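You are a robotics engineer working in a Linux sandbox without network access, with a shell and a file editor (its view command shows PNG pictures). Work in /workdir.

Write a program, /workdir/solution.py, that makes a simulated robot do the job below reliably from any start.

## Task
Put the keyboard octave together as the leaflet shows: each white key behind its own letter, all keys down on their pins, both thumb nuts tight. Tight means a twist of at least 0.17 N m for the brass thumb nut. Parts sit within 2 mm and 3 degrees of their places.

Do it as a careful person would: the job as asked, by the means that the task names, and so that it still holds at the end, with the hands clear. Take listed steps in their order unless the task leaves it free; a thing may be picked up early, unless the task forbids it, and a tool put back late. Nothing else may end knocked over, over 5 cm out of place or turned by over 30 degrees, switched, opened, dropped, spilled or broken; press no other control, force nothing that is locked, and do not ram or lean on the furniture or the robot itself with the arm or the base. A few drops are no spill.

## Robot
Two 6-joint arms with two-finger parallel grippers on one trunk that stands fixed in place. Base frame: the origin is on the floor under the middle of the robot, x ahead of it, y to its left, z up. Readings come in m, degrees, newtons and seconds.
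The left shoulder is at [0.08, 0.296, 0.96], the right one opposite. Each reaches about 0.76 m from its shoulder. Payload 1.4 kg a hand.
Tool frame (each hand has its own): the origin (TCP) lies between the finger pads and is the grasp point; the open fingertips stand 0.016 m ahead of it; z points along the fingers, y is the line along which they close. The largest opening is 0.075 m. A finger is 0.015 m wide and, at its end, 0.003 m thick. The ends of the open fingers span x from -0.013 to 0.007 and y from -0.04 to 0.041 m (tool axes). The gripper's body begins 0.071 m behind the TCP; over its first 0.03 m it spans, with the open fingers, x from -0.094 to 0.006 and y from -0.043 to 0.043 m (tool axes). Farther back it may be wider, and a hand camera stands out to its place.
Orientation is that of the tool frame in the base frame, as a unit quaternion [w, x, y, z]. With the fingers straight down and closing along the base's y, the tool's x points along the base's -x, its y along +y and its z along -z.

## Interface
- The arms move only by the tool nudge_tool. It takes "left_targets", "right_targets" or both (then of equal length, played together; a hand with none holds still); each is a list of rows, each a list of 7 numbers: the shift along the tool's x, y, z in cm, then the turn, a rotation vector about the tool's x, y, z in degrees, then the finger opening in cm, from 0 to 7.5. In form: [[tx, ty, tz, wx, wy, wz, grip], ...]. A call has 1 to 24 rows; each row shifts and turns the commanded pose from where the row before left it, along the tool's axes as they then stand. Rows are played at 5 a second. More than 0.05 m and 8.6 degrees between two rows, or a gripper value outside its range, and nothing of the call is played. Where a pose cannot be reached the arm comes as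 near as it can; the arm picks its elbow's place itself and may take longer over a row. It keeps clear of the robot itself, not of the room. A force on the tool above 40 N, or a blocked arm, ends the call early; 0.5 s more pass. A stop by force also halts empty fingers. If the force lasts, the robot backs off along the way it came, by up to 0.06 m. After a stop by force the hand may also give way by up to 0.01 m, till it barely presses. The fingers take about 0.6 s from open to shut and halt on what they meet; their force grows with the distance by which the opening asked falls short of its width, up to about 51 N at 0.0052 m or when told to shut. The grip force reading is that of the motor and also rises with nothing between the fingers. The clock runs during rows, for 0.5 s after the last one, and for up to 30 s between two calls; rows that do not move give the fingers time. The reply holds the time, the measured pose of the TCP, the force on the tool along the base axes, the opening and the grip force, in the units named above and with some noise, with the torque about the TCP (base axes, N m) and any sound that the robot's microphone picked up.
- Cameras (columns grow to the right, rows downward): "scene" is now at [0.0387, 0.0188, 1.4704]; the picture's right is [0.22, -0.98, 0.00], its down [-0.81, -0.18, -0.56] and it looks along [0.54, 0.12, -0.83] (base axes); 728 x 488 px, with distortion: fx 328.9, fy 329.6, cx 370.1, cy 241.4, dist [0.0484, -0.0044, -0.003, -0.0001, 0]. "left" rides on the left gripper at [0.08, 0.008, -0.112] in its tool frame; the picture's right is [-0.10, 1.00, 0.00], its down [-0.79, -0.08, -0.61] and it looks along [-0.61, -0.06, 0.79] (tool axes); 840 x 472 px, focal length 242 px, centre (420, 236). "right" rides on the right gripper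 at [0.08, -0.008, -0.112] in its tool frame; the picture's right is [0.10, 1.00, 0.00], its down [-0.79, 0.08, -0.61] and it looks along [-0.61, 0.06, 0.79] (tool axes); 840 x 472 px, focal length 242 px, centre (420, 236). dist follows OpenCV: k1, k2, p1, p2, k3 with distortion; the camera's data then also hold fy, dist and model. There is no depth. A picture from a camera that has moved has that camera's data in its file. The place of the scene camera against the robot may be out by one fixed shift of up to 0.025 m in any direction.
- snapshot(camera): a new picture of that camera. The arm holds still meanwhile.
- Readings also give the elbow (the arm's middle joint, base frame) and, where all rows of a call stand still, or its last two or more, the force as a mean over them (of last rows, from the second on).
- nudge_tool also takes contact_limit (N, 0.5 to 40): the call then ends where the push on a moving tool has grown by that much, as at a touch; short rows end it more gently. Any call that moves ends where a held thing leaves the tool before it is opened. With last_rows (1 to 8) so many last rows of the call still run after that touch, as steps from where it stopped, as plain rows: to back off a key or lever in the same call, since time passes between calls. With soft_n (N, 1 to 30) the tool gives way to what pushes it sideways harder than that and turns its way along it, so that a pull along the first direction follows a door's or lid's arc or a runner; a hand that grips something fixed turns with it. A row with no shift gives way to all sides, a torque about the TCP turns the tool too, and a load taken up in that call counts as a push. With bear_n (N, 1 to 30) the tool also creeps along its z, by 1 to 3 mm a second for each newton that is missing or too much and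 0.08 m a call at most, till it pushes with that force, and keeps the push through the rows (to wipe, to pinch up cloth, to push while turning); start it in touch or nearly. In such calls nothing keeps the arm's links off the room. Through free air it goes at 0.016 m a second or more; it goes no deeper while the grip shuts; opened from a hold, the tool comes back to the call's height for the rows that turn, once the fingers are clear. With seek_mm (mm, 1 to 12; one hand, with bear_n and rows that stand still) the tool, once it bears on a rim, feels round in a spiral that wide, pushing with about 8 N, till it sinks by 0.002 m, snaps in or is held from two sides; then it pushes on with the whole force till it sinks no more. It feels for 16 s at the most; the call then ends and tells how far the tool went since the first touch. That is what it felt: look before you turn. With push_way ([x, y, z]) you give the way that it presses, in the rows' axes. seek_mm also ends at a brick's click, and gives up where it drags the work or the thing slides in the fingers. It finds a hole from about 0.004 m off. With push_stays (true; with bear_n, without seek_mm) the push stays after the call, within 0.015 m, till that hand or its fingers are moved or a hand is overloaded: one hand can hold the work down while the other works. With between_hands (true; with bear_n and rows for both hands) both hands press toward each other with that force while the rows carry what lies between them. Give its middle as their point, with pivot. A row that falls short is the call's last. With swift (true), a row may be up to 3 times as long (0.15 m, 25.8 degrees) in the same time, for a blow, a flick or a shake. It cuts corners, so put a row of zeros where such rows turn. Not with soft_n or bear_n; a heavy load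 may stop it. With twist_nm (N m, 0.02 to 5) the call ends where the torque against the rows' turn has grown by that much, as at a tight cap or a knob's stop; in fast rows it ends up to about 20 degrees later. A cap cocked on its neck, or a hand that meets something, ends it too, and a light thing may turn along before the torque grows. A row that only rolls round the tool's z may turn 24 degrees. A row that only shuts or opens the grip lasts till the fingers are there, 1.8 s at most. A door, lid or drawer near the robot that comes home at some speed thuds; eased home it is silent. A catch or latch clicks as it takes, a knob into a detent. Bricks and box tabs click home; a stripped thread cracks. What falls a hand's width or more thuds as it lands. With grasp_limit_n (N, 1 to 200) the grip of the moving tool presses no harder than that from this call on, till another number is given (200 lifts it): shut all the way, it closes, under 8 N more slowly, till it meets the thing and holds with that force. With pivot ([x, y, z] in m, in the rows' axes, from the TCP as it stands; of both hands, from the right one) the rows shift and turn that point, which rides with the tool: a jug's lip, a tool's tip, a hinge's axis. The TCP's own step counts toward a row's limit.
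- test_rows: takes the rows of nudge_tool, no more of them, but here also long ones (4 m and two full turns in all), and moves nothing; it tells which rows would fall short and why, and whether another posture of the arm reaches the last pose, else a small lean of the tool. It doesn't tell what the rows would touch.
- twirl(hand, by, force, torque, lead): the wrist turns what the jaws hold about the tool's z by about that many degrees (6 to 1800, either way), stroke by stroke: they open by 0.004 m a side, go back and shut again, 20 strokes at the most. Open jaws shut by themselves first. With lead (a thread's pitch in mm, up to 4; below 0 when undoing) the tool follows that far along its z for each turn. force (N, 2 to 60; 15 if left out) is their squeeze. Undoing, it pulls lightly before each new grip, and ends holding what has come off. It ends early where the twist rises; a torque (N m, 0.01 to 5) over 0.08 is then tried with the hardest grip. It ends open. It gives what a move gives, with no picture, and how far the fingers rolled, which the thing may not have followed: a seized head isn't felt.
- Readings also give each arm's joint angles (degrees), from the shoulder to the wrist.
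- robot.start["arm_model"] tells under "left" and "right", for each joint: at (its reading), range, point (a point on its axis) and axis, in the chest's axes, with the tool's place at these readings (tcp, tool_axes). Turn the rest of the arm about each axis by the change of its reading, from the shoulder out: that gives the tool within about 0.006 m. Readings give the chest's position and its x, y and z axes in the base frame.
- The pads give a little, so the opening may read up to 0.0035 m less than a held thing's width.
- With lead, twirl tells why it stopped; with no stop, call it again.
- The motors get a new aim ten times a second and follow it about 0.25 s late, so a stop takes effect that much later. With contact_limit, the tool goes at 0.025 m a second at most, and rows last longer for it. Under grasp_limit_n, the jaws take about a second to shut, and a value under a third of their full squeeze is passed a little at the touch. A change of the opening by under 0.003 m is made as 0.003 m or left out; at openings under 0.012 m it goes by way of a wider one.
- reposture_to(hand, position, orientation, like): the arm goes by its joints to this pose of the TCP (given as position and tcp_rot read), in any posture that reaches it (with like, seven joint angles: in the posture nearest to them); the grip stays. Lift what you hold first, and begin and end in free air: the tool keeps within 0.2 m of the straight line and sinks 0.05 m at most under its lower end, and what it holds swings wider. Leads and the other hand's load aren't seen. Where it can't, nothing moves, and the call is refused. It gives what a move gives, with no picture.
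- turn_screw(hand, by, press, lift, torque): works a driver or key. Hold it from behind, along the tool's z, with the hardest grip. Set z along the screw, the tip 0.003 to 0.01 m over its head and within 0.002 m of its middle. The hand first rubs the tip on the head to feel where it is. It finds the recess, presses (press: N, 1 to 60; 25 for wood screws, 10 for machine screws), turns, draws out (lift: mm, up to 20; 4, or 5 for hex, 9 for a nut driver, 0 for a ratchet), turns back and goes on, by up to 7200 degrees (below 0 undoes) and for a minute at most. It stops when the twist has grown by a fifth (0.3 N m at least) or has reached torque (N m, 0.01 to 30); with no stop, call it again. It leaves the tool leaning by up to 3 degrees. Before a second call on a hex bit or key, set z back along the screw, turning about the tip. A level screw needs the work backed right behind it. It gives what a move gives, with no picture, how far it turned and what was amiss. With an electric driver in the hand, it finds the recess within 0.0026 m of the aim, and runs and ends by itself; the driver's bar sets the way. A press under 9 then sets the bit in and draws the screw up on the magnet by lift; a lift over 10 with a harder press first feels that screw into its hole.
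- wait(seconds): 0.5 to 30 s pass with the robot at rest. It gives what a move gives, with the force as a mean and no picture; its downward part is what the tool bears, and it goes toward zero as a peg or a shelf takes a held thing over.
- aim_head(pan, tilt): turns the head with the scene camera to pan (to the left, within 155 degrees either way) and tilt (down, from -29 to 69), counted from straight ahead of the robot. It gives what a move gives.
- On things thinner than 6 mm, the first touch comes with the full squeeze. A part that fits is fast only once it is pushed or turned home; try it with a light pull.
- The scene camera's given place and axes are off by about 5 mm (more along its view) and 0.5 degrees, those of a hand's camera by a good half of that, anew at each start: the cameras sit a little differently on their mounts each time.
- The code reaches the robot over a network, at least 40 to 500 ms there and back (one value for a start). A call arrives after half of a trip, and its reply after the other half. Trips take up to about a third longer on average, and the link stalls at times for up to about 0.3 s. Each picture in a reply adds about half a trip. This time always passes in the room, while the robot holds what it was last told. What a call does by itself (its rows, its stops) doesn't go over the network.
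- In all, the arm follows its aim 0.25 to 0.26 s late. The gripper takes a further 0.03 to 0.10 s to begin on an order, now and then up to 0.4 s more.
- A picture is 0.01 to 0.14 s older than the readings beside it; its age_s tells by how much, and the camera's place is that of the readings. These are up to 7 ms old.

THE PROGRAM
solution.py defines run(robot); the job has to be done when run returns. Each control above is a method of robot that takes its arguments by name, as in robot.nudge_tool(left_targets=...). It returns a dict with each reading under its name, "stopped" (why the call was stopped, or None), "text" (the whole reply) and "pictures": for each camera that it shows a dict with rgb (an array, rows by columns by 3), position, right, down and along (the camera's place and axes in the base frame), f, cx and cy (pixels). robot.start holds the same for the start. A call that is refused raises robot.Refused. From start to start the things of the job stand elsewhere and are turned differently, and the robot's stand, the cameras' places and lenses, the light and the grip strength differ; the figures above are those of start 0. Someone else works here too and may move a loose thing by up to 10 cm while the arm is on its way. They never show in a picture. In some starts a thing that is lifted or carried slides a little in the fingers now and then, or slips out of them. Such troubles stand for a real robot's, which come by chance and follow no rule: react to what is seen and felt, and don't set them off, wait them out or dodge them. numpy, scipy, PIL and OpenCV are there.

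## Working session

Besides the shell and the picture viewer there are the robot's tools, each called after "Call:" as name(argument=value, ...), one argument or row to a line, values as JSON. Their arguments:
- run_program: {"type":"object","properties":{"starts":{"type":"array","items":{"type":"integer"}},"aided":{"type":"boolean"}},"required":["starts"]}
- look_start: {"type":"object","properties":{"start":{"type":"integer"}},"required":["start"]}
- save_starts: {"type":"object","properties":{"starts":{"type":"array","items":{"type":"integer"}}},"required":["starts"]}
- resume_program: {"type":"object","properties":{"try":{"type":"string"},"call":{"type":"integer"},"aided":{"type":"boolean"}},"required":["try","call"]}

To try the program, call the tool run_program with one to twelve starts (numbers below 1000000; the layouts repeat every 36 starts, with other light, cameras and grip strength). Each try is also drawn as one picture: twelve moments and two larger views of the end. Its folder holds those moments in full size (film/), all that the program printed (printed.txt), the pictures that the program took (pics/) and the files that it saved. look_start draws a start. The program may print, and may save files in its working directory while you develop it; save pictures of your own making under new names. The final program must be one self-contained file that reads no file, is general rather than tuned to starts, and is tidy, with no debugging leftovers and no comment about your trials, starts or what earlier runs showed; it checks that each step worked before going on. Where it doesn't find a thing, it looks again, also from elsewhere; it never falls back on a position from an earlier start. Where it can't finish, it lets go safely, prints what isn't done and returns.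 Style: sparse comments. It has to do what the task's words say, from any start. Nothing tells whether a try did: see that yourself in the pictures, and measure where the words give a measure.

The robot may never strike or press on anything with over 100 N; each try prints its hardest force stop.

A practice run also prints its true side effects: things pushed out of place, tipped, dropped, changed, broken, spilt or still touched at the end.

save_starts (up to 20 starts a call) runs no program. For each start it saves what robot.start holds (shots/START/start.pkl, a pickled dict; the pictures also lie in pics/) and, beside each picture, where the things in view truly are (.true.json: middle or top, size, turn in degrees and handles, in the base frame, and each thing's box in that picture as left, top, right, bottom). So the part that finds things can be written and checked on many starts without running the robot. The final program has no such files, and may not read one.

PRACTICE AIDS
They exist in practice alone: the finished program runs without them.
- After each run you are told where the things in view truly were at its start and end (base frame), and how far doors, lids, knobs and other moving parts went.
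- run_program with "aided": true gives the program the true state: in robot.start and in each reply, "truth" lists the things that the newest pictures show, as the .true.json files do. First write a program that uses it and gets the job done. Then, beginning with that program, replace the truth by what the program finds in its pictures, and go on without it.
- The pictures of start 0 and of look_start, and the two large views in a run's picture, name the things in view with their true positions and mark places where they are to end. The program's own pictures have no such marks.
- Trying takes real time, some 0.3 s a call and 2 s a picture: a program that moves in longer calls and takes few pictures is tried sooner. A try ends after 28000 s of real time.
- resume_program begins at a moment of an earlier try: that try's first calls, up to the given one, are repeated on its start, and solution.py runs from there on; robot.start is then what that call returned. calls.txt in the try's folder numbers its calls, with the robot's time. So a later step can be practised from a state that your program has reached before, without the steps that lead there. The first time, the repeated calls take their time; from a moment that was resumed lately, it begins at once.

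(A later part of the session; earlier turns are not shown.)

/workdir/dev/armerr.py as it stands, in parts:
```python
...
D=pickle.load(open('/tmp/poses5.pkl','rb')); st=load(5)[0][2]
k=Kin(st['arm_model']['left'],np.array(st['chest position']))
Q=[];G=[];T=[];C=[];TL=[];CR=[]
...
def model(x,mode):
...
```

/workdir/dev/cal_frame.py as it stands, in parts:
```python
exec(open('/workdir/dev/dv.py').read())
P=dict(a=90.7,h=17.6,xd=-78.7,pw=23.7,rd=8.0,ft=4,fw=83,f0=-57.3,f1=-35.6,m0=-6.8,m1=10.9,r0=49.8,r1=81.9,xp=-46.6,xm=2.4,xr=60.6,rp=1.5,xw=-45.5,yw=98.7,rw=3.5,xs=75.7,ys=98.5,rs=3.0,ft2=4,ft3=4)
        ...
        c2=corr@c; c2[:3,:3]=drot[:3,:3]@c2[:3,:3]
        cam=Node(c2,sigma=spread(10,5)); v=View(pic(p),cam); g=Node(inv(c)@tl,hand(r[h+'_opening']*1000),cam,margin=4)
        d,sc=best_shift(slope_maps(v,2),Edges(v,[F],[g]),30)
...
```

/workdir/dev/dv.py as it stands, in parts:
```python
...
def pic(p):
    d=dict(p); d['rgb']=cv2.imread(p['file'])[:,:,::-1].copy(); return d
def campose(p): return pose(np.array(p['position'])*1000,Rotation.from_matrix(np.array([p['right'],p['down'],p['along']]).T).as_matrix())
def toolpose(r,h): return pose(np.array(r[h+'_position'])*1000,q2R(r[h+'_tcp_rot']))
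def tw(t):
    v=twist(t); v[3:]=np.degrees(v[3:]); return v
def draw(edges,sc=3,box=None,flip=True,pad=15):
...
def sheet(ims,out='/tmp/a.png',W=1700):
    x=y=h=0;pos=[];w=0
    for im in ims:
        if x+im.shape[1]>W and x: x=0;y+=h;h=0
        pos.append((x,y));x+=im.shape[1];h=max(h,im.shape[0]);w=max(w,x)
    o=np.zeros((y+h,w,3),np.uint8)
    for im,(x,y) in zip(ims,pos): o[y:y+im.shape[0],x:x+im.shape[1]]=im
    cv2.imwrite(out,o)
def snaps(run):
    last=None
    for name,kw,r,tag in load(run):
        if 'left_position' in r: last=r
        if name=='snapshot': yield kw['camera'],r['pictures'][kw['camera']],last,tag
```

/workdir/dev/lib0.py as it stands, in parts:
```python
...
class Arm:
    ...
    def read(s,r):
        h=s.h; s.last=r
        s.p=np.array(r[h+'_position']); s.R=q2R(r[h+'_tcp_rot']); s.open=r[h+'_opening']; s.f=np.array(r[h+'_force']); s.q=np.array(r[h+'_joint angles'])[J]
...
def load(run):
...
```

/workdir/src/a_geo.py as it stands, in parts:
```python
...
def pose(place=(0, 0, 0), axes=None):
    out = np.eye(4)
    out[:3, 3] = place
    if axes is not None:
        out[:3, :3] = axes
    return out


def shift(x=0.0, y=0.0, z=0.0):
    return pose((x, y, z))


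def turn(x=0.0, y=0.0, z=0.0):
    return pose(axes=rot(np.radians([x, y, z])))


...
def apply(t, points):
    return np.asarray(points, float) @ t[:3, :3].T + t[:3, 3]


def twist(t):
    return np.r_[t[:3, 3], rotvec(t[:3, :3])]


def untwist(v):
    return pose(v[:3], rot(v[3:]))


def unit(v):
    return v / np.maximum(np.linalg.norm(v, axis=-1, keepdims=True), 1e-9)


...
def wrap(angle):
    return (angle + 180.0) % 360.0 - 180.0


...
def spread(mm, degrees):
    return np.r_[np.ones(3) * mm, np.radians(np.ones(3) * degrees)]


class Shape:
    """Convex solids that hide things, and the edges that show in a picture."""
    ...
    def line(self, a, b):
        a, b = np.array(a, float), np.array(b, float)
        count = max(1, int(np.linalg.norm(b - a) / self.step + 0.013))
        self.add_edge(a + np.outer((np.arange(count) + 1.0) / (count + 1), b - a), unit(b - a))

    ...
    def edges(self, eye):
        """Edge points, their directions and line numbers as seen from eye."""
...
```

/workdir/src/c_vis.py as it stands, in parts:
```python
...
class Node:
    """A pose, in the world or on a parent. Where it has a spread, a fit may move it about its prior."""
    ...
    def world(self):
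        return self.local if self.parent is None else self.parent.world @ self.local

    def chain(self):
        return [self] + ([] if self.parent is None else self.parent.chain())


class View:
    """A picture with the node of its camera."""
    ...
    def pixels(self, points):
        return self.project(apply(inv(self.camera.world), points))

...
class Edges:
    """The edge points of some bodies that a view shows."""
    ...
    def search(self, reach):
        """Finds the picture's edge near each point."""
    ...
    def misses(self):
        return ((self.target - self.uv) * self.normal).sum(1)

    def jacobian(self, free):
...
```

View /tmp/a.png

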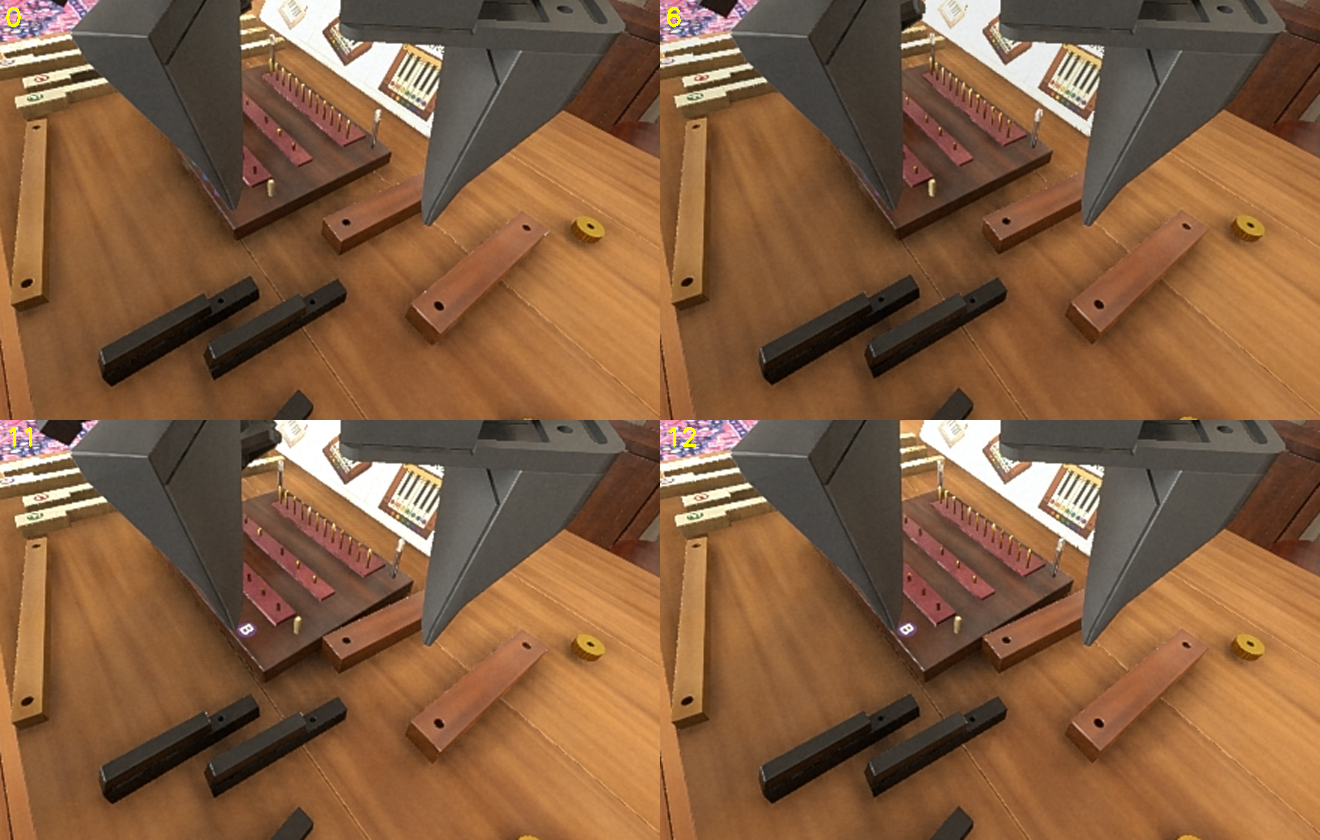

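```bash
cd /workdir; cat > /tmp/s.py <<'E'
exec(open('/workdir/dev/dv.py').read())
L=list(snaps(7))
ims=[]
def c(i,box,sc,g=1.0):
    im=cv2.imread(L[i][1]['file'])[::-1,::-1][box[1]:box[3],box[0]:box[2]]; im=cv2.resize(im,None,fx=sc,fy=sc,interpolation=cv2.INTER_CUBIC); im=(255*(im/255.)**g).astype(np.uint8); cv2.putText(im,str(i),(5,25),0,0.8,(0,255,255),2); ims.append(im)
c(53,(300,290,660,472),2.3,0.5)
c(62,(240,270,600,452),2.3,0.5)
c(93,(300,200,540,472),1.7,0.5)
c(95,(300,200,540,472),1.7,0.5)
c(87,(300,200,540,472),1.7,1)
c(103,(300,200,540,472),1.7,1)
c(98,(200,100,620,330),2,0.5)
c(90,(200,100,620,330),2,0.7)
sheet(ims)
E
python3 /tmp/s.py
```

```text
(no output)
```

View /tmp/a.png

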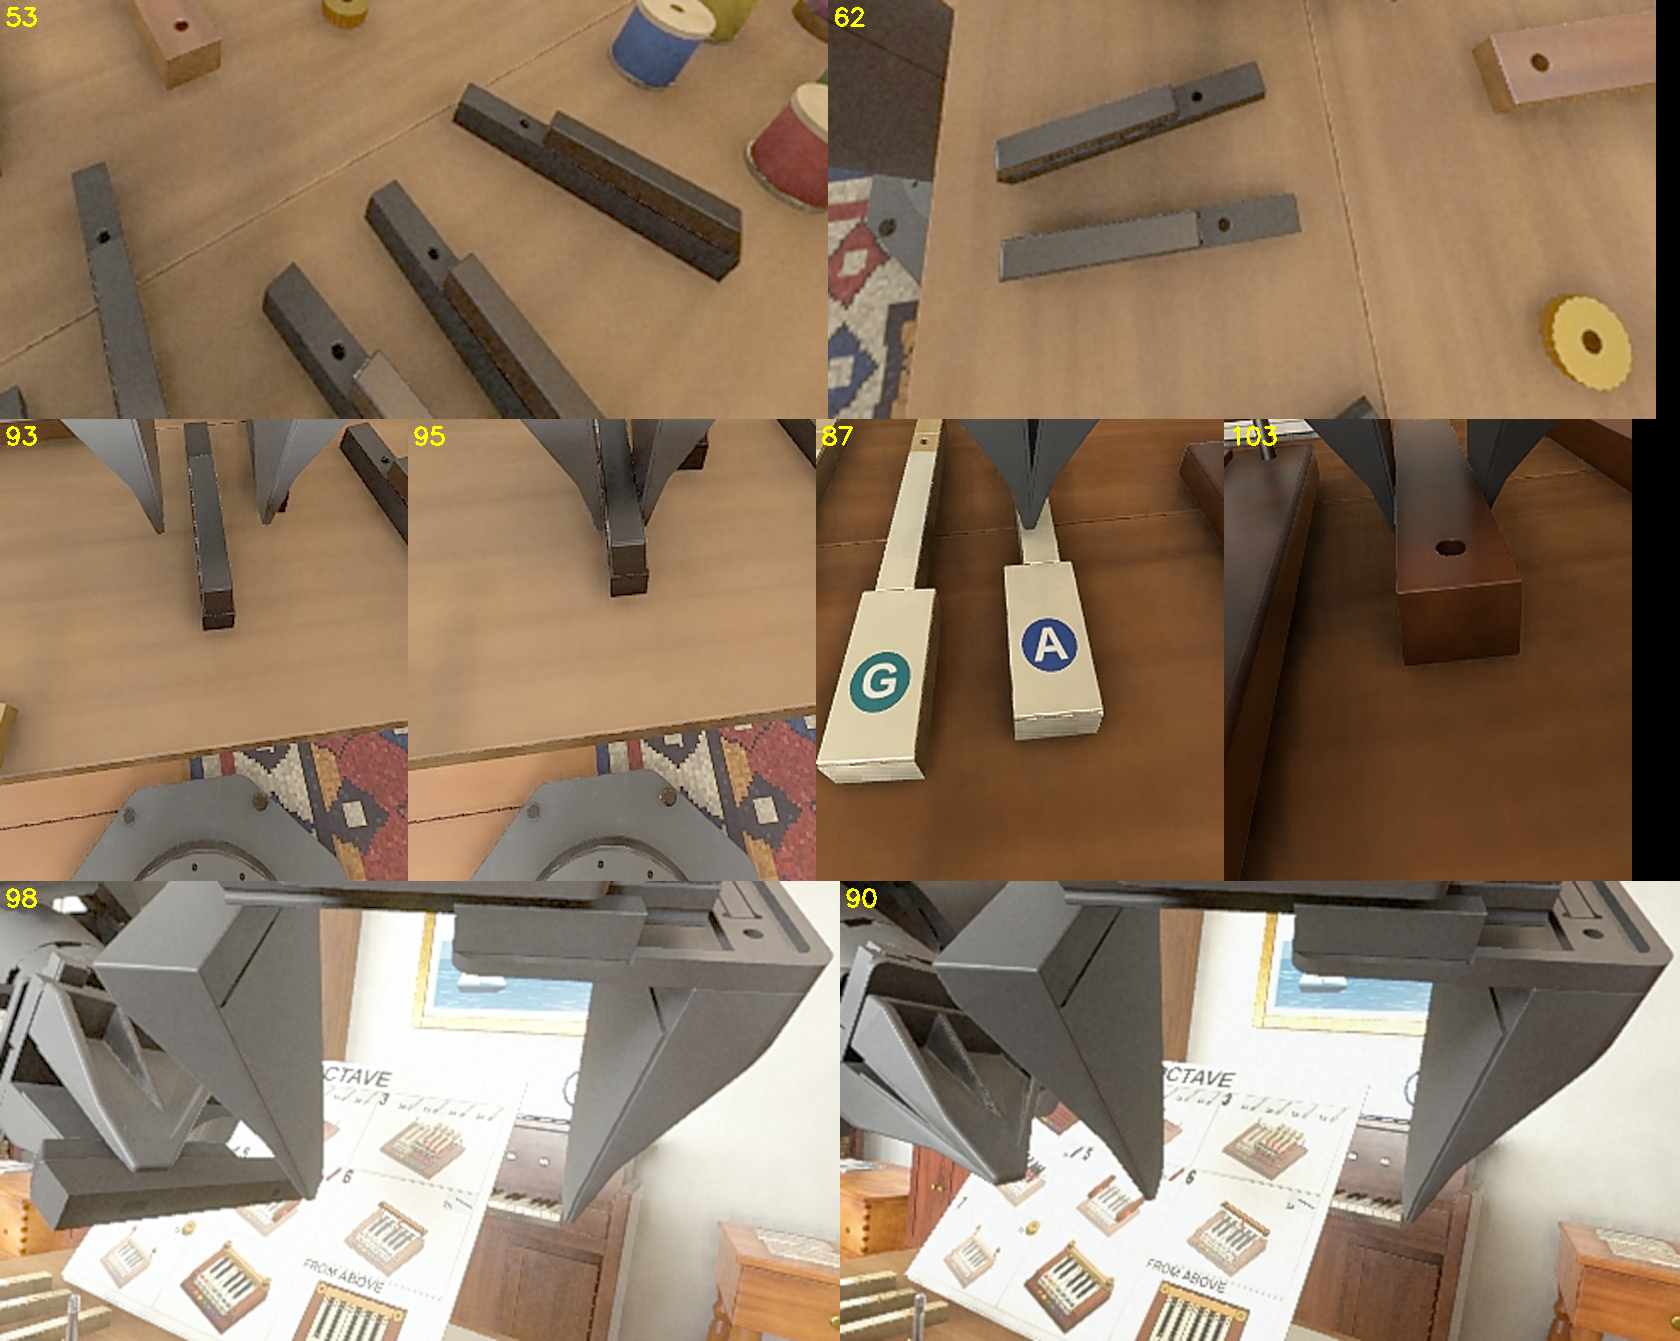

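```bash
cd /workdir; cat > /tmp/s.py <<'E'
exec(open('/workdir/dev/dv.py').read())
L=list(snaps(7))
ims=[]
def c(i,box,sc,g=1.0):
    im=cv2.imread(L[i][1]['file'])[::-1,::-1][box[1]:box[3],box[0]:box[2]]; im=cv2.resize(im,None,fx=sc,fy=sc,interpolation=cv2.INTER_CUBIC); im=(255*(im/255.)**g).astype(np.uint8); cv2.putText(im,str(i),(5,25),0,0.8,(0,255,255),2); ims.append(im)
c(6,(230,70,610,290),2.9,0.7)
c(81,(240,100,440,320),2.9,0.7)
c(82,(280,70,560,290),2.9,0.7)
c(99,(120,100,400,320),2.9,0.7)
sheet(ims)
for i in (6,82): 
    h,p,r,t=L[i]; print(tw(inv(toolpose(r,h))@campose(p)), (inv(toolpose(r,h))@campose(p))[:3,:3].round(4).tolist(), r[h+'_opening'])
M={'left':[],'right':[]}
for s in range(38):
    st=pickle.load(open('shots/%d/start.pkl'%s,'rb'))
    for h in M: M[h].append(tw(inv(toolpose(st,h))@campose(st['pictures'][h])))
for h in M: print(h,np.mean(M[h],0),np.std(M[h],0))
print(st.keys(), st['arm_model']['left'])
E
python3 /tmp/s.py
```

```text
[  79.18    6.57 -110.93  -28.49  -31.09   91.75] [[-0.0957, -0.7886, -0.6075], [0.9954, -0.0776, -0.056], [-0.003, -0.61, 0.7924]] 0.0751
[  79.61    8.2  -110.92  -28.56  -31.04   91.82] [[-0.0963, -0.7884, -0.6075], [0.9953, -0.0791, -0.0552], [-0.0046, -0.61, 0.7924]] 0.0194
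left [  79.79    7.67 -110.8   -28.44  -31.38   91.77] [1.03 1.02 0.22 0.08 0.07 0.06]
right [  80.11   -7.82 -110.6   -30.57  -27.71   81.12] [0.27 0.21 0.24 0.06 0.08 0.08]
dict_keys(['stopped', 'text', 't', 'left_position', 'left_tcp_rot', 'left_force', 'left_moment', 'left_opening', 'left_grip_force', 'left_joint angles', 'left_elbow', 'right_position', 'right_tcp_rot', 'right_force', 'right_moment', 'right_opening', 'right_grip_force', 'right_joint angles', 'right_elbow', 'chest position', 'chest axes', 'head pan, tilt', 'pictures', 'arm_model']) {'at': [18.88, 17.21, 0.0, 88.67, 73.84, 89.44, 18.61], 'range': [[-148.0, 173.0], [-88.0, 118.0], [0.0, 0.0], [2.0, 175.0], [-88.0, 88.0], [2.0, 178.0], [-118.0, 118.0]], 'point': [[0.06, 0.3, -0.0409], [0.0789, 0.2935, 0.0], [0.0789, 0.2935, 0.0], [0.1528, 0.2682, 0.2522], [0.3913, 0.1867, 0.2428], [0.4291, 0.1738, 0.169], [0.3917, 0.1862, 0.1335]], 'axis': [[0.0, 0.0, -1.0], [0.3236, 0.9462, 0.0], [0.0, 0.0, 0.0], [0.3236, 0.9462, 0.0], [0.3236, 0.9462, 0.0], [0.9462, -0.3236, 0.0048], [-0.0014, 0.0108, 0.9999]], 'slides': [False, False, False, False, False, False, False], 'tcp': [0.3479, 0.185, 0.0025], 'tool_axes': [[-1.0, 0.0047, -0.0015], [0.0047, 0.9999, -0.0108], [0.0014, -0.0108, -0.9999]]}
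```

View /tmp/a.png

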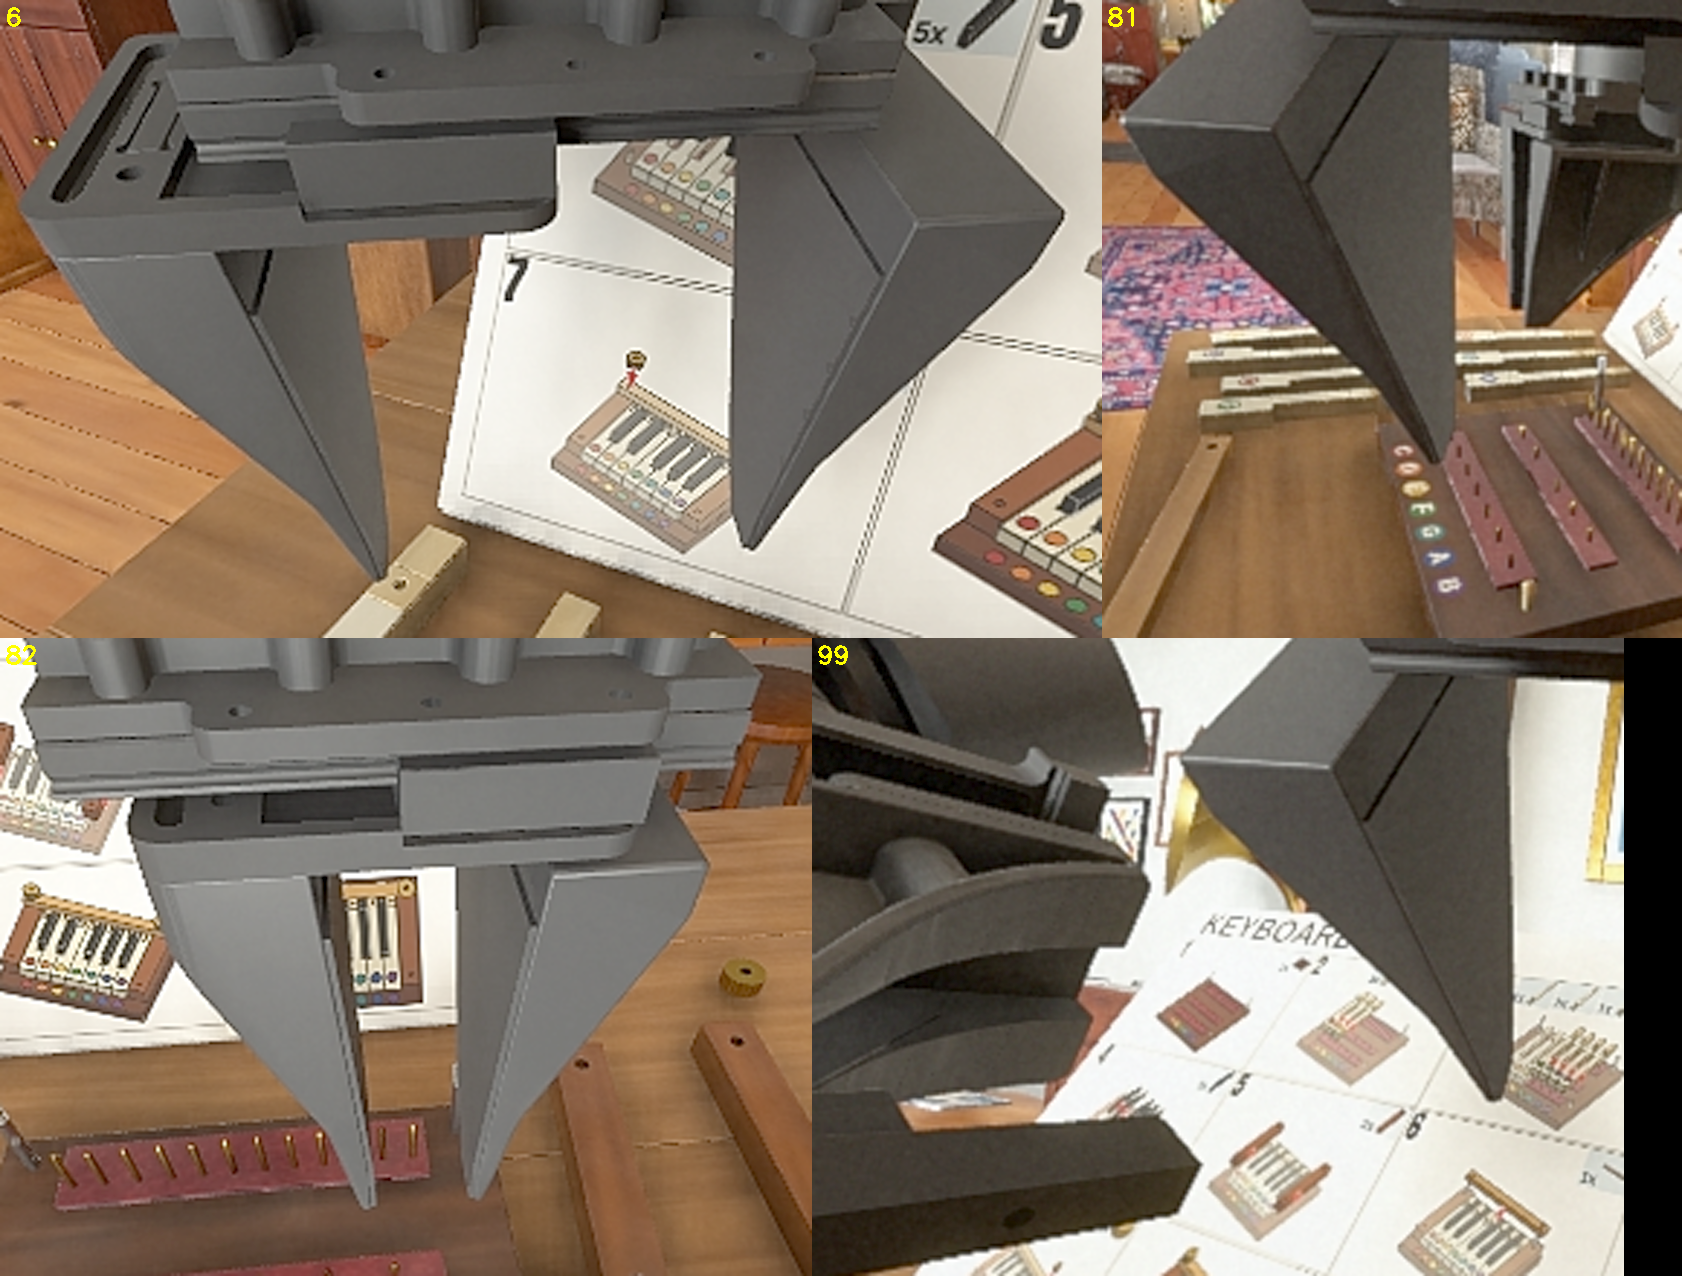

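```bash
cd /workdir; cat > dev/cal.py <<'E'
exec(open('/workdir/dev/dv.py').read())
def calibrate(scenes,P,build,keys,reaches,sig=2.0,verbose=True,bias=True):
    """build(P) -> {name: shape}; nodes carry .name"""
    free=[]
    def rel(S): 
        o=[]
        for n in S[0].camera.chain()+[n for b in S[1] for n in b.chain()]:
            if n.sigma is not None and n not in o: o.append(n)
        return o
    for S in scenes:
        for n in rel(S):
            if n not in free: free.append(n)
    bodies={b for S in scenes for b in list(S[1])+list(S[2])}
    K=len(keys)+1
    for reach in reaches:
        sh=build(P); var=[build({**P,k:P[k]+0.002}) for k in keys]
        for b in bodies:
            if getattr(b,'name',None) in sh: b.shape=sh[b.name]
        st=np.r_[np.full(K,sig**-2.0),np.concatenate([n.sigma for n in free])**-2.0]
        if not bias: st[K-1]=1e9
        N=np.diag(st); g=-st*np.r_[np.zeros(K),np.concatenate([twist(inv(n.prior)@n.local) for n in free])]
        tot=good=0; sets=[]
        for S in scenes:
            e=Edges(*S); e.search(reach); sets.append(e)
            if len(e.uv)<3: continue
            m=e.misses(); w=e.trust/(1+(m/(0.35*reach))**2)**2; fr=rel(S)
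            Jp=np.zeros((len(m),K)); Jp[:,-1]=e.polarity
            for i,b in enumerate(e.bodies):
                mine=e.owner==i
                if not mine.any() or getattr(b,'name',None) not in sh: continue
                eye=apply(inv(b.world),e.view.camera.world[:3,3]); base=b.shape.edges(eye)[0]
                for k,s in enumerate(var):
                    pts=s[b.name].edges(eye)[0]
                    if pts.shape!=base.shape or np.abs(pts-base).max()<1e-9: continue
                    Jp[mine,k]=((e.view.pixels(apply(b.world,pts[e.index[mine]]))-e.uv[mine])*e.normal[mine]).sum(1)/0.002
            Jm=np.c_[Jp,e.jacobian(fr)]; ix=np.r_[np.arange(K),np.concatenate([K+6*free.index(n)+np.arange(6) for n in fr])]
            N[np.ix_(ix,ix)]+=Jm.T@(Jm*w[:,None]); g[ix]+=Jm.T@(w*m); tot+=e.trust.sum(); good+=(e.trust*(np.abs(m)<0.5)).sum()
        d=np.linalg.solve(N,g)
        for k,x in zip(keys,d): P[k]+=1.2*x
        for n,s in zip(free,d[K:].reshape(-1,6)): n.local=n.local@untwist(1.2*s)
        if verbose: print('reach',reach,'good %.3f'%(good/tot),'bias %.2f'%d[K-1],flush=True)
    sd=np.sqrt(np.diag(np.linalg.inv(N)))
    print(', '.join('%s=%.2f(%.2f)'%(k,P[k],s) for k,s in zip(keys,sd)))
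    return sets
def named(n,name): n.name=name; return n
MOUNT={'left':untwist(np.r_[79.79,7.67,-110.8,np.radians([-28.44,-31.38,91.77])]),'right':untwist(np.r_[80.11,-7.82,-110.6,np.radians([-30.57,-27.71,81.12])])}
E
cat > dev/cal_finger.py <<'E'
exec(open('/workdir/dev/cal.py').read())
P=dict(x0=6,y0=2.0,z0=15,x1=6,y1=6.5,z1=-8,x2=6,y2=20,z2=-42,qx0=-8,qy0=0,qz0=13,qx1=-50,qy1=1,qz1=-36,tx=5,ty=0.5,tz=16,ix=6,iy=1.5,iz=-38,jx=6,jy=0.3,jz=5)
def finger(p,k):
    s=Shape(2.0); f=lambda x,y,z:(p[x],k*p[y],p[z])
    a,b,c=f('x0','y0','z0'),f('x1','y1','z1'),f('x2','y2','z2'); q0,q1=f('qx0','qy0','qz0'),f('qx1','qy1','qz1'); t=f('tx','ty','tz')
    s.line(a,b); s.line(b,c); s.line(q0,q1); s.line(t,q0); 
    s.line(np.add(t,(0,k*1.6,0)),np.add(t,(0,-k*0.2,0)))
    return s
build=lambda p:{1:finger(p,1),-1:finger(p,-1)}
sh=build(P); scenes=[]; mounts={}
def add(key,h,picture,op):
    if key not in mounts: mounts[key]=Node(MOUNT[h],sigma=spread(2,0.4))
    scenes.append((View(picture,mounts[key]),[named(Node(shift(0,k*op/2,0),sh[k]),k) for k in(1,-1)],[]))
TABLE=-1e9
for run in (7,5):
  seen={}
  for h,p,r,tag in snaps(run):
    op=r[h+'_opening']*1000; key=(h,round(op/3)); seen[key]=seen.get(key,0)+1
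    if op>15 and r[h+'_grip_force']<8 and seen[key]<8: add((5,h),h,pic(p),op)
print(len(scenes),[round(S[1][0].local[1,3]*2) for S in scenes])
n0=len(scenes)
for s in range(38):
    st=pickle.load(open('/workdir/shots/%d/start.pkl'%s,'rb'))
    for h in MOUNT: add((s,h),h,st['pictures'][h],75.0)
for S in scenes: fit([S],(10,8,5,3))
sets=calibrate(scenes,P,build,list(P),(4,3,3,3,2,2,2,2,2,1.5,1.5,1.5))
d=np.array([tw(inv(MOUNT[k[1]])@m.local) for k,m in mounts.items()]); print(d.mean(0),d.std(0)); print(d[:6])
sheet([draw(sets[i],3.2) for i in (0,14,16,n0+3)])
E
python3 dev/cal_finger.py
```

```text
32 [75, 75, 75, 75, 75, 75, 75, 75, 75, 75, 75, 75, 75, 75, 19, 30, 29, 35, 35, 45, 45, 75, 75, 75, 75, 75, 75, 75, 60, 45, 30, 22]
reach 4 good 0.555 bias -0.19
reach 3 good 0.889 bias -0.19
reach 3 good 0.898 bias -0.19
reach 3 good 0.900 bias -0.19
reach 2 good 0.903 bias -0.17
reach 2 good 0.901 bias -0.17
reach 2 good 0.900 bias -0.17
reach 2 good 0.901 bias -0.17
reach 2 good 0.901 bias -0.17
reach 1.5 good 0.902 bias -0.16
reach 1.5 good 0.899 bias -0.16
reach 1.5 good 0.897 bias -0.16
x0=6.20(0.34), y0=3.03(0.40), z0=15.20(1.97), x1=6.30(0.29), y1=7.70(0.12), z1=-11.45(0.37), x2=6.61(0.32), y2=20.16(0.80), z2=-41.94(1.85), qx0=-7.73(0.36), qy0=-0.38(0.09), qz0=13.02(0.41), qx1=-50.58(1.36), qy1=2.24(0.12), qz1=-35.46(1.52), tx=5.08(0.40), ty=0.32(0.15), tz=17.15(0.58), ix=6.00(2.00), iy=1.50(2.00), iz=-38.00(2.00), jx=6.00(2.00), jy=0.30(2.00), jz=5.00(2.00)
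[ 0.05 -0.01 -0.    0.   -0.03 -0.01] [1.46 1.69 2.94 0.15 0.13 0.15]
[[ 2.53 -0.38 -2.41  0.33  0.21 -0.03]
 [ 0.6  -0.76 -0.22  0.04 -0.28  0.13]
 [ 2.19  0.45  0.31 -0.19  0.04 -0.24]
 [-3.82  1.79  0.17 -0.01 -0.36 -0.01]
 [-0.03 -0.75  0.42  0.13 -0.04  0.13]
 [-1.24  0.26 -0.31  0.02 -0.06 -0.08]]
```

View /tmp/a.png

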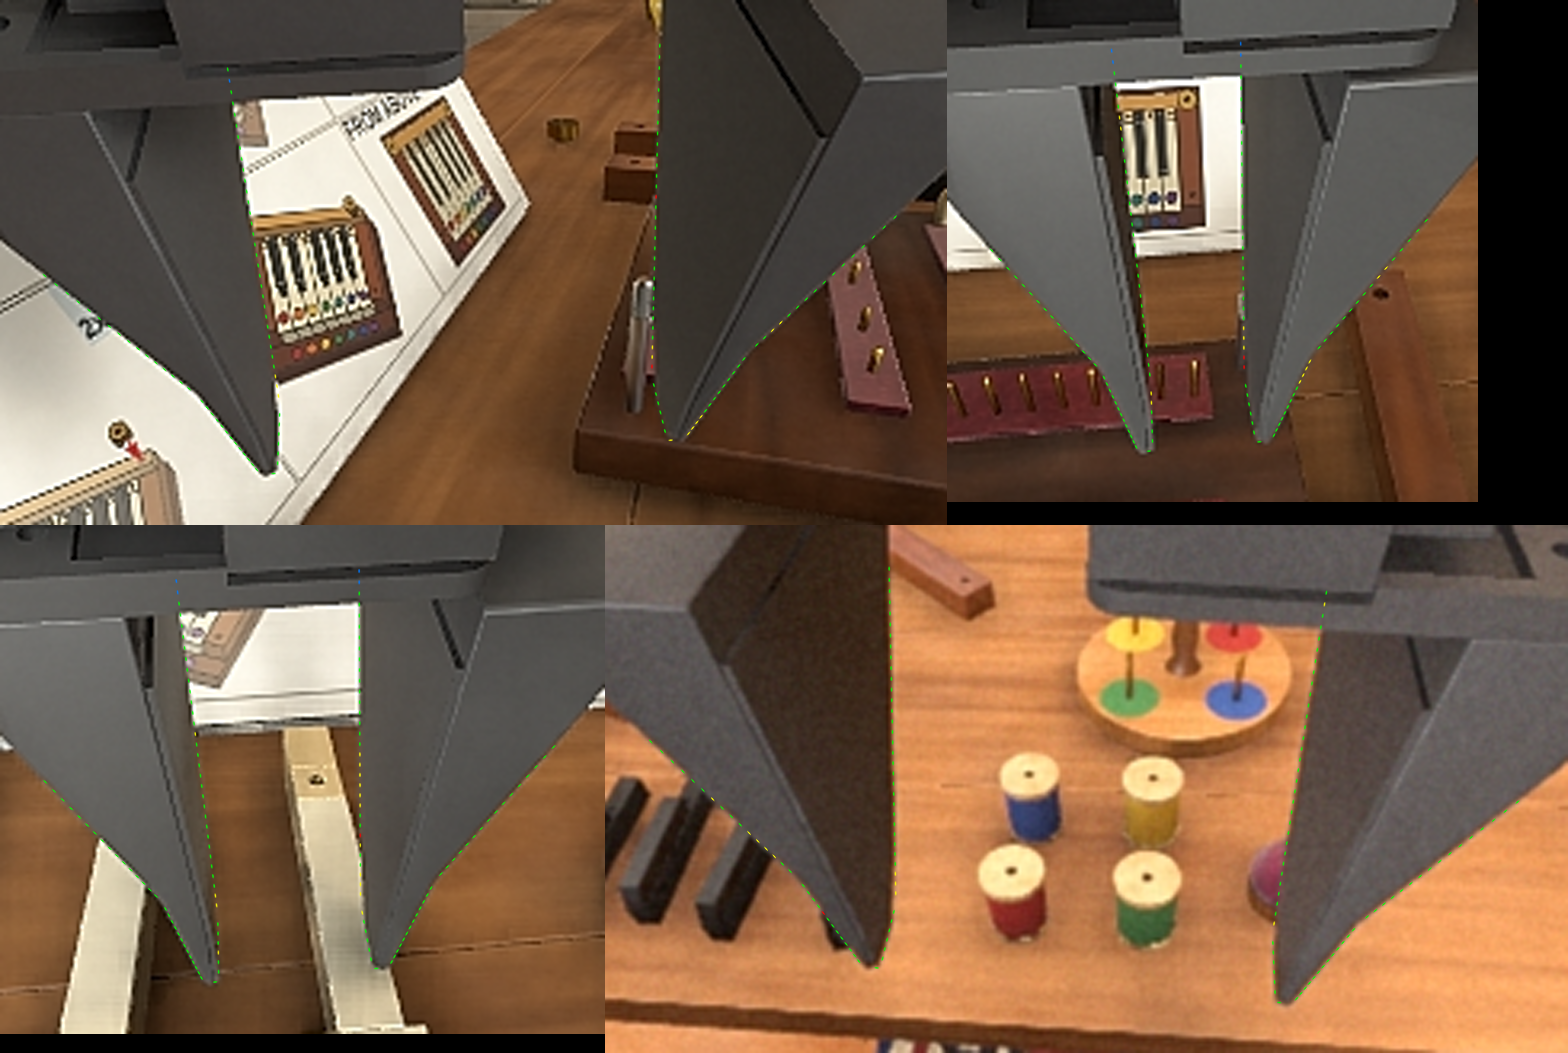

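```bash
cd /workdir; cat > src/d_kin.py <<'E'


# ---------------------------------------------------------------- arms

JOINTS = [0, 1, 3, 4, 5, 6]


def grip_axes(yaw=0.0, tilt=0.0):
    """Fingers down, leaning forward by tilt, with the camera behind them."""
    return turn(z=yaw) @ turn(y=180.0 - tilt)


def read_pose(position, quaternion):
    return pose(np.array(position) * 1000, Rotation.from_quat(np.roll(quaternion, -1)).as_matrix())


def camera_pose(picture):
    axes = Rotation.from_matrix(np.array([picture["right"], picture["down"], picture["along"]]).T)
    return pose(np.array(picture["position"]) * 1000, axes.as_matrix())


class Chain:
    """The kinematics of one arm. Joint angles are in degrees."""

    def __init__(self, model, chest):
        self.at, self.range = np.array(model["at"])[JOINTS], np.array(model["range"])[JOINTS]
        self.points = apply(chest, np.array(model["point"])[JOINTS] * 1000)
        self.axes = unit(np.array(model["axis"], float)[JOINTS]) @ chest[:3, :3].T
        self.tool = chest @ pose(np.array(model["tcp"]) * 1000,
                                 Rotation.from_matrix(np.array(model["tool_axes"]).T).as_matrix())

    def links(self, q):
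        """The tool's pose, with the point and the axis of each joint."""
        t, points, axes = np.eye(4), np.empty((6, 3)), np.empty((6, 3))
        for i, angle in enumerate(np.radians(q - self.at)):
            points[i], axes[i] = t[:3, :3] @ self.points[i] + t[:3, 3], t[:3, :3] @ self.axes[i]
            r = rot(self.axes[i] * angle)
            t = t @ pose(self.points[i] - r @ self.points[i], r)
        return t @ self.tool, points, axes

    def forward(self, q):
        return self.links(q)[0]

    def rates(self, q, point=None):
        """Shift of a point on the tool and turn of the tool, both per degree of each joint."""
        t, points, axes = self.links(q)
        arms = (t[:3, 3] if point is None else point) - points
        return np.vstack([np.cross(axes, arms).T, axes.T]) * np.pi / 180

    def guess(self, goal):
        """Joint angles in closed form for the posture with the elbow up."""
        home, base = self.points, self.points[0]
        wrist = apply(goal @ inv(self.tool), home[4])
        way = wrist - base
        radial = unit(way * [1, 1, 0])
        z = goal[:3, 2]
        link = unit(radial * (z @ radial) + UP * z[2])
        q = self.at.copy()
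        q[0] -= wrap(np.degrees(np.arctan2(way[1], way[0]) - np.arctan2(*(home[4] - base)[1::-1])))
        flat = lambda v, r: complex(v @ r, v[2])
        home_radial = unit((home[4] - base) * [1, 1, 0])
        upper, fore = flat(home[2] - home[1], home_radial), flat(home[3] - home[2], home_radial)
        home_link = flat(unit(home_radial * (self.tool[:3, 2] @ home_radial) + UP * self.tool[2, 2]), home_radial)
        pitch = flat(link, radial) / home_link
        span = flat(way, radial) - flat(home[1] - base, home_radial) - flat(home[4] - home[3], home_radial) * pitch
        cosine = (abs(span) ** 2 + abs(upper) ** 2 - abs(fore) ** 2) / (2 * abs(span) * abs(upper))
        if abs(cosine) > 1.01:
            return None
        lifted = span / abs(span) * abs(upper) * np.exp(1j * np.arccos(np.clip(cosine, -1, 0.999)))
        q[1:4] -= np.diff(np.degrees(np.angle([1, lifted / upper, (span - lifted) / fore, pitch])))
        for i in (4, 5):
            t, _, axes = self.links(q)
            have, want = (np.cross(axes[i], m[:3, 2 if i == 4 else 0]) for m in (t, goal))
            q[i] += np.degrees(np.arctan2(np.cross(have, want) @ axes[i], have @ want))
        q[5] = wrap(q[5])
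        return q

    def solve(self, goal, start=None):
        """Joint angles for a pose, or None."""
        q = self.guess(goal) if start is None else np.array(start, float)
        for _ in range(0 if q is None else 25):
            t = self.forward(q)
            miss = np.r_[goal[:3, 3] - t[:3, 3], cv2.Rodrigues(goal[:3, :3] @ t[:3, :3].T)[0][:, 0] * 200]
            if np.abs(miss).max() < 0.005:
                return q
            jac = self.rates(q) * np.array([1, 1, 1, 200, 200, 200])[:, None]
            step = np.linalg.solve(jac.T @ jac + 1e-3 * np.eye(6), jac.T @ miss)
            q = q + step * min(1.0, 20 / np.abs(step).max())
        return None

    def slack(self, q):
        """Degrees that are left to the nearest end of a joint's range."""
        return min((q - self.range[:, 0]).min(), (self.range[:, 1] - q).min())
E
cat > /tmp/s.py <<'E'
exec(open('/workdir/dev/dv.py').read())
st=pickle.load(open('shots/5/start.pkl','rb'))
chest=pose(np.array(st['chest position'])*1000,np.array(st['chest axes']).T)
rng=np.random.default_rng(0)
for h in ('left','right'):
    c=Chain(st['arm_model'][h],chest); print(c.range.T)
    t0=time.time(); errs=[]
    for i in range(300):
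        q=c.at+rng.uniform(-1,1,6)*[50,40,60,50,60,90]; q=np.clip(q,c.range[:,0],c.range[:,1]); T=c.forward(q); g=c.guess(T); s=c.solve(T)
        errs.append((np.nan if g is None else np.abs(g-q).max(), np.nan if s is None else np.abs(s-q).max()))
        if not errs[-1][1]<0.1 and i<60: print(q,g,s)
    print(np.nanpercentile(errs,[50,90,99],axis=0),np.isnan(errs).sum(0),(time.time()-t0)/300)
E
python3 /tmp/s.py
```

```text
[[-148.  -88.    2.  -88.    2. -118.]
 [ 173.  118.  175.   88.  178.  118.]]
[[ 6.39  0.  ]
 [13.29  0.  ]
 [29.89  0.  ]] [3 3] 0.0015641848246256511
[[-148.  -88.    2.  -88.    2. -118.]
 [ 173.  118.  175.   88.  178.  118.]]
[ 85.62   8.91  90.72  38.42  35.74 107.09] [10.55 10.09 96.22 34.96 -8.61 90.16] [  85.63   33.19   82.46 -157.6   -35.76  287.1 ]
[ 14.17  23.17  49.37  88.    66.15 118.  ] [  84.23   15.4    65.54   81.85   98.74 -176.43] [  14.17   23.17   49.37   88.     66.15 -242.  ]
[[ 53.63   0.  ]
 [ 93.87   0.  ]
 [207.41 214.28]] [0 1] 0.0026441216468811035
```

```bash
cd /workdir; python3 - <<'E'
p='src/d_kin.py'; s=open(p).read()
s=s.replace("""                                 Rotation.from_matrix(np.array(model["tool_axes"]).T).as_matrix())
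""","""                                 Rotation.from_matrix(np.array(model["tool_axes"]).T).as_matrix())
        self.points[4] += self.axes[4] * ((self.points[5] - self.points[4]) @ self.axes[4])
""")
s=s.replace("""        q[0] -= wrap(np.degrees(np.arctan2(way[1], way[0]) - np.arctan2(*(home[4] - base)[1::-1])))
        flat = lambda v, r: complex(v @ r, v[2])
        home_radial = unit((home[4] - base) * [1, 1, 0])
""","""        home_radial = unit((home[4] - base) * [1, 1, 0])
        q[0] += np.degrees(np.arctan2(np.cross(home_radial, radial) @ self.axes[0], home_radial @ radial))
        flat = lambda v, r: complex(v @ r, v[2])
""")
open(p,'w').write(s)
E
python3 /tmp/s.py
```

```text
[[-148.  -88.    2.  -88.    2. -118.]
 [ 173.  118.  175.   88.  178.  118.]]
[[0.01 0.  ]
 [0.02 0.  ]
 [0.06 0.  ]] [0 0] 0.0012875564893086752
[[-148.  -88.    2.  -88.    2. -118.]
 [ 173.  118.  175.   88.  178.  118.]]
[[0.02 0.  ]
 [0.05 0.  ]
 [0.12 0.  ]] [0 0] 0.0012909571329752605
```

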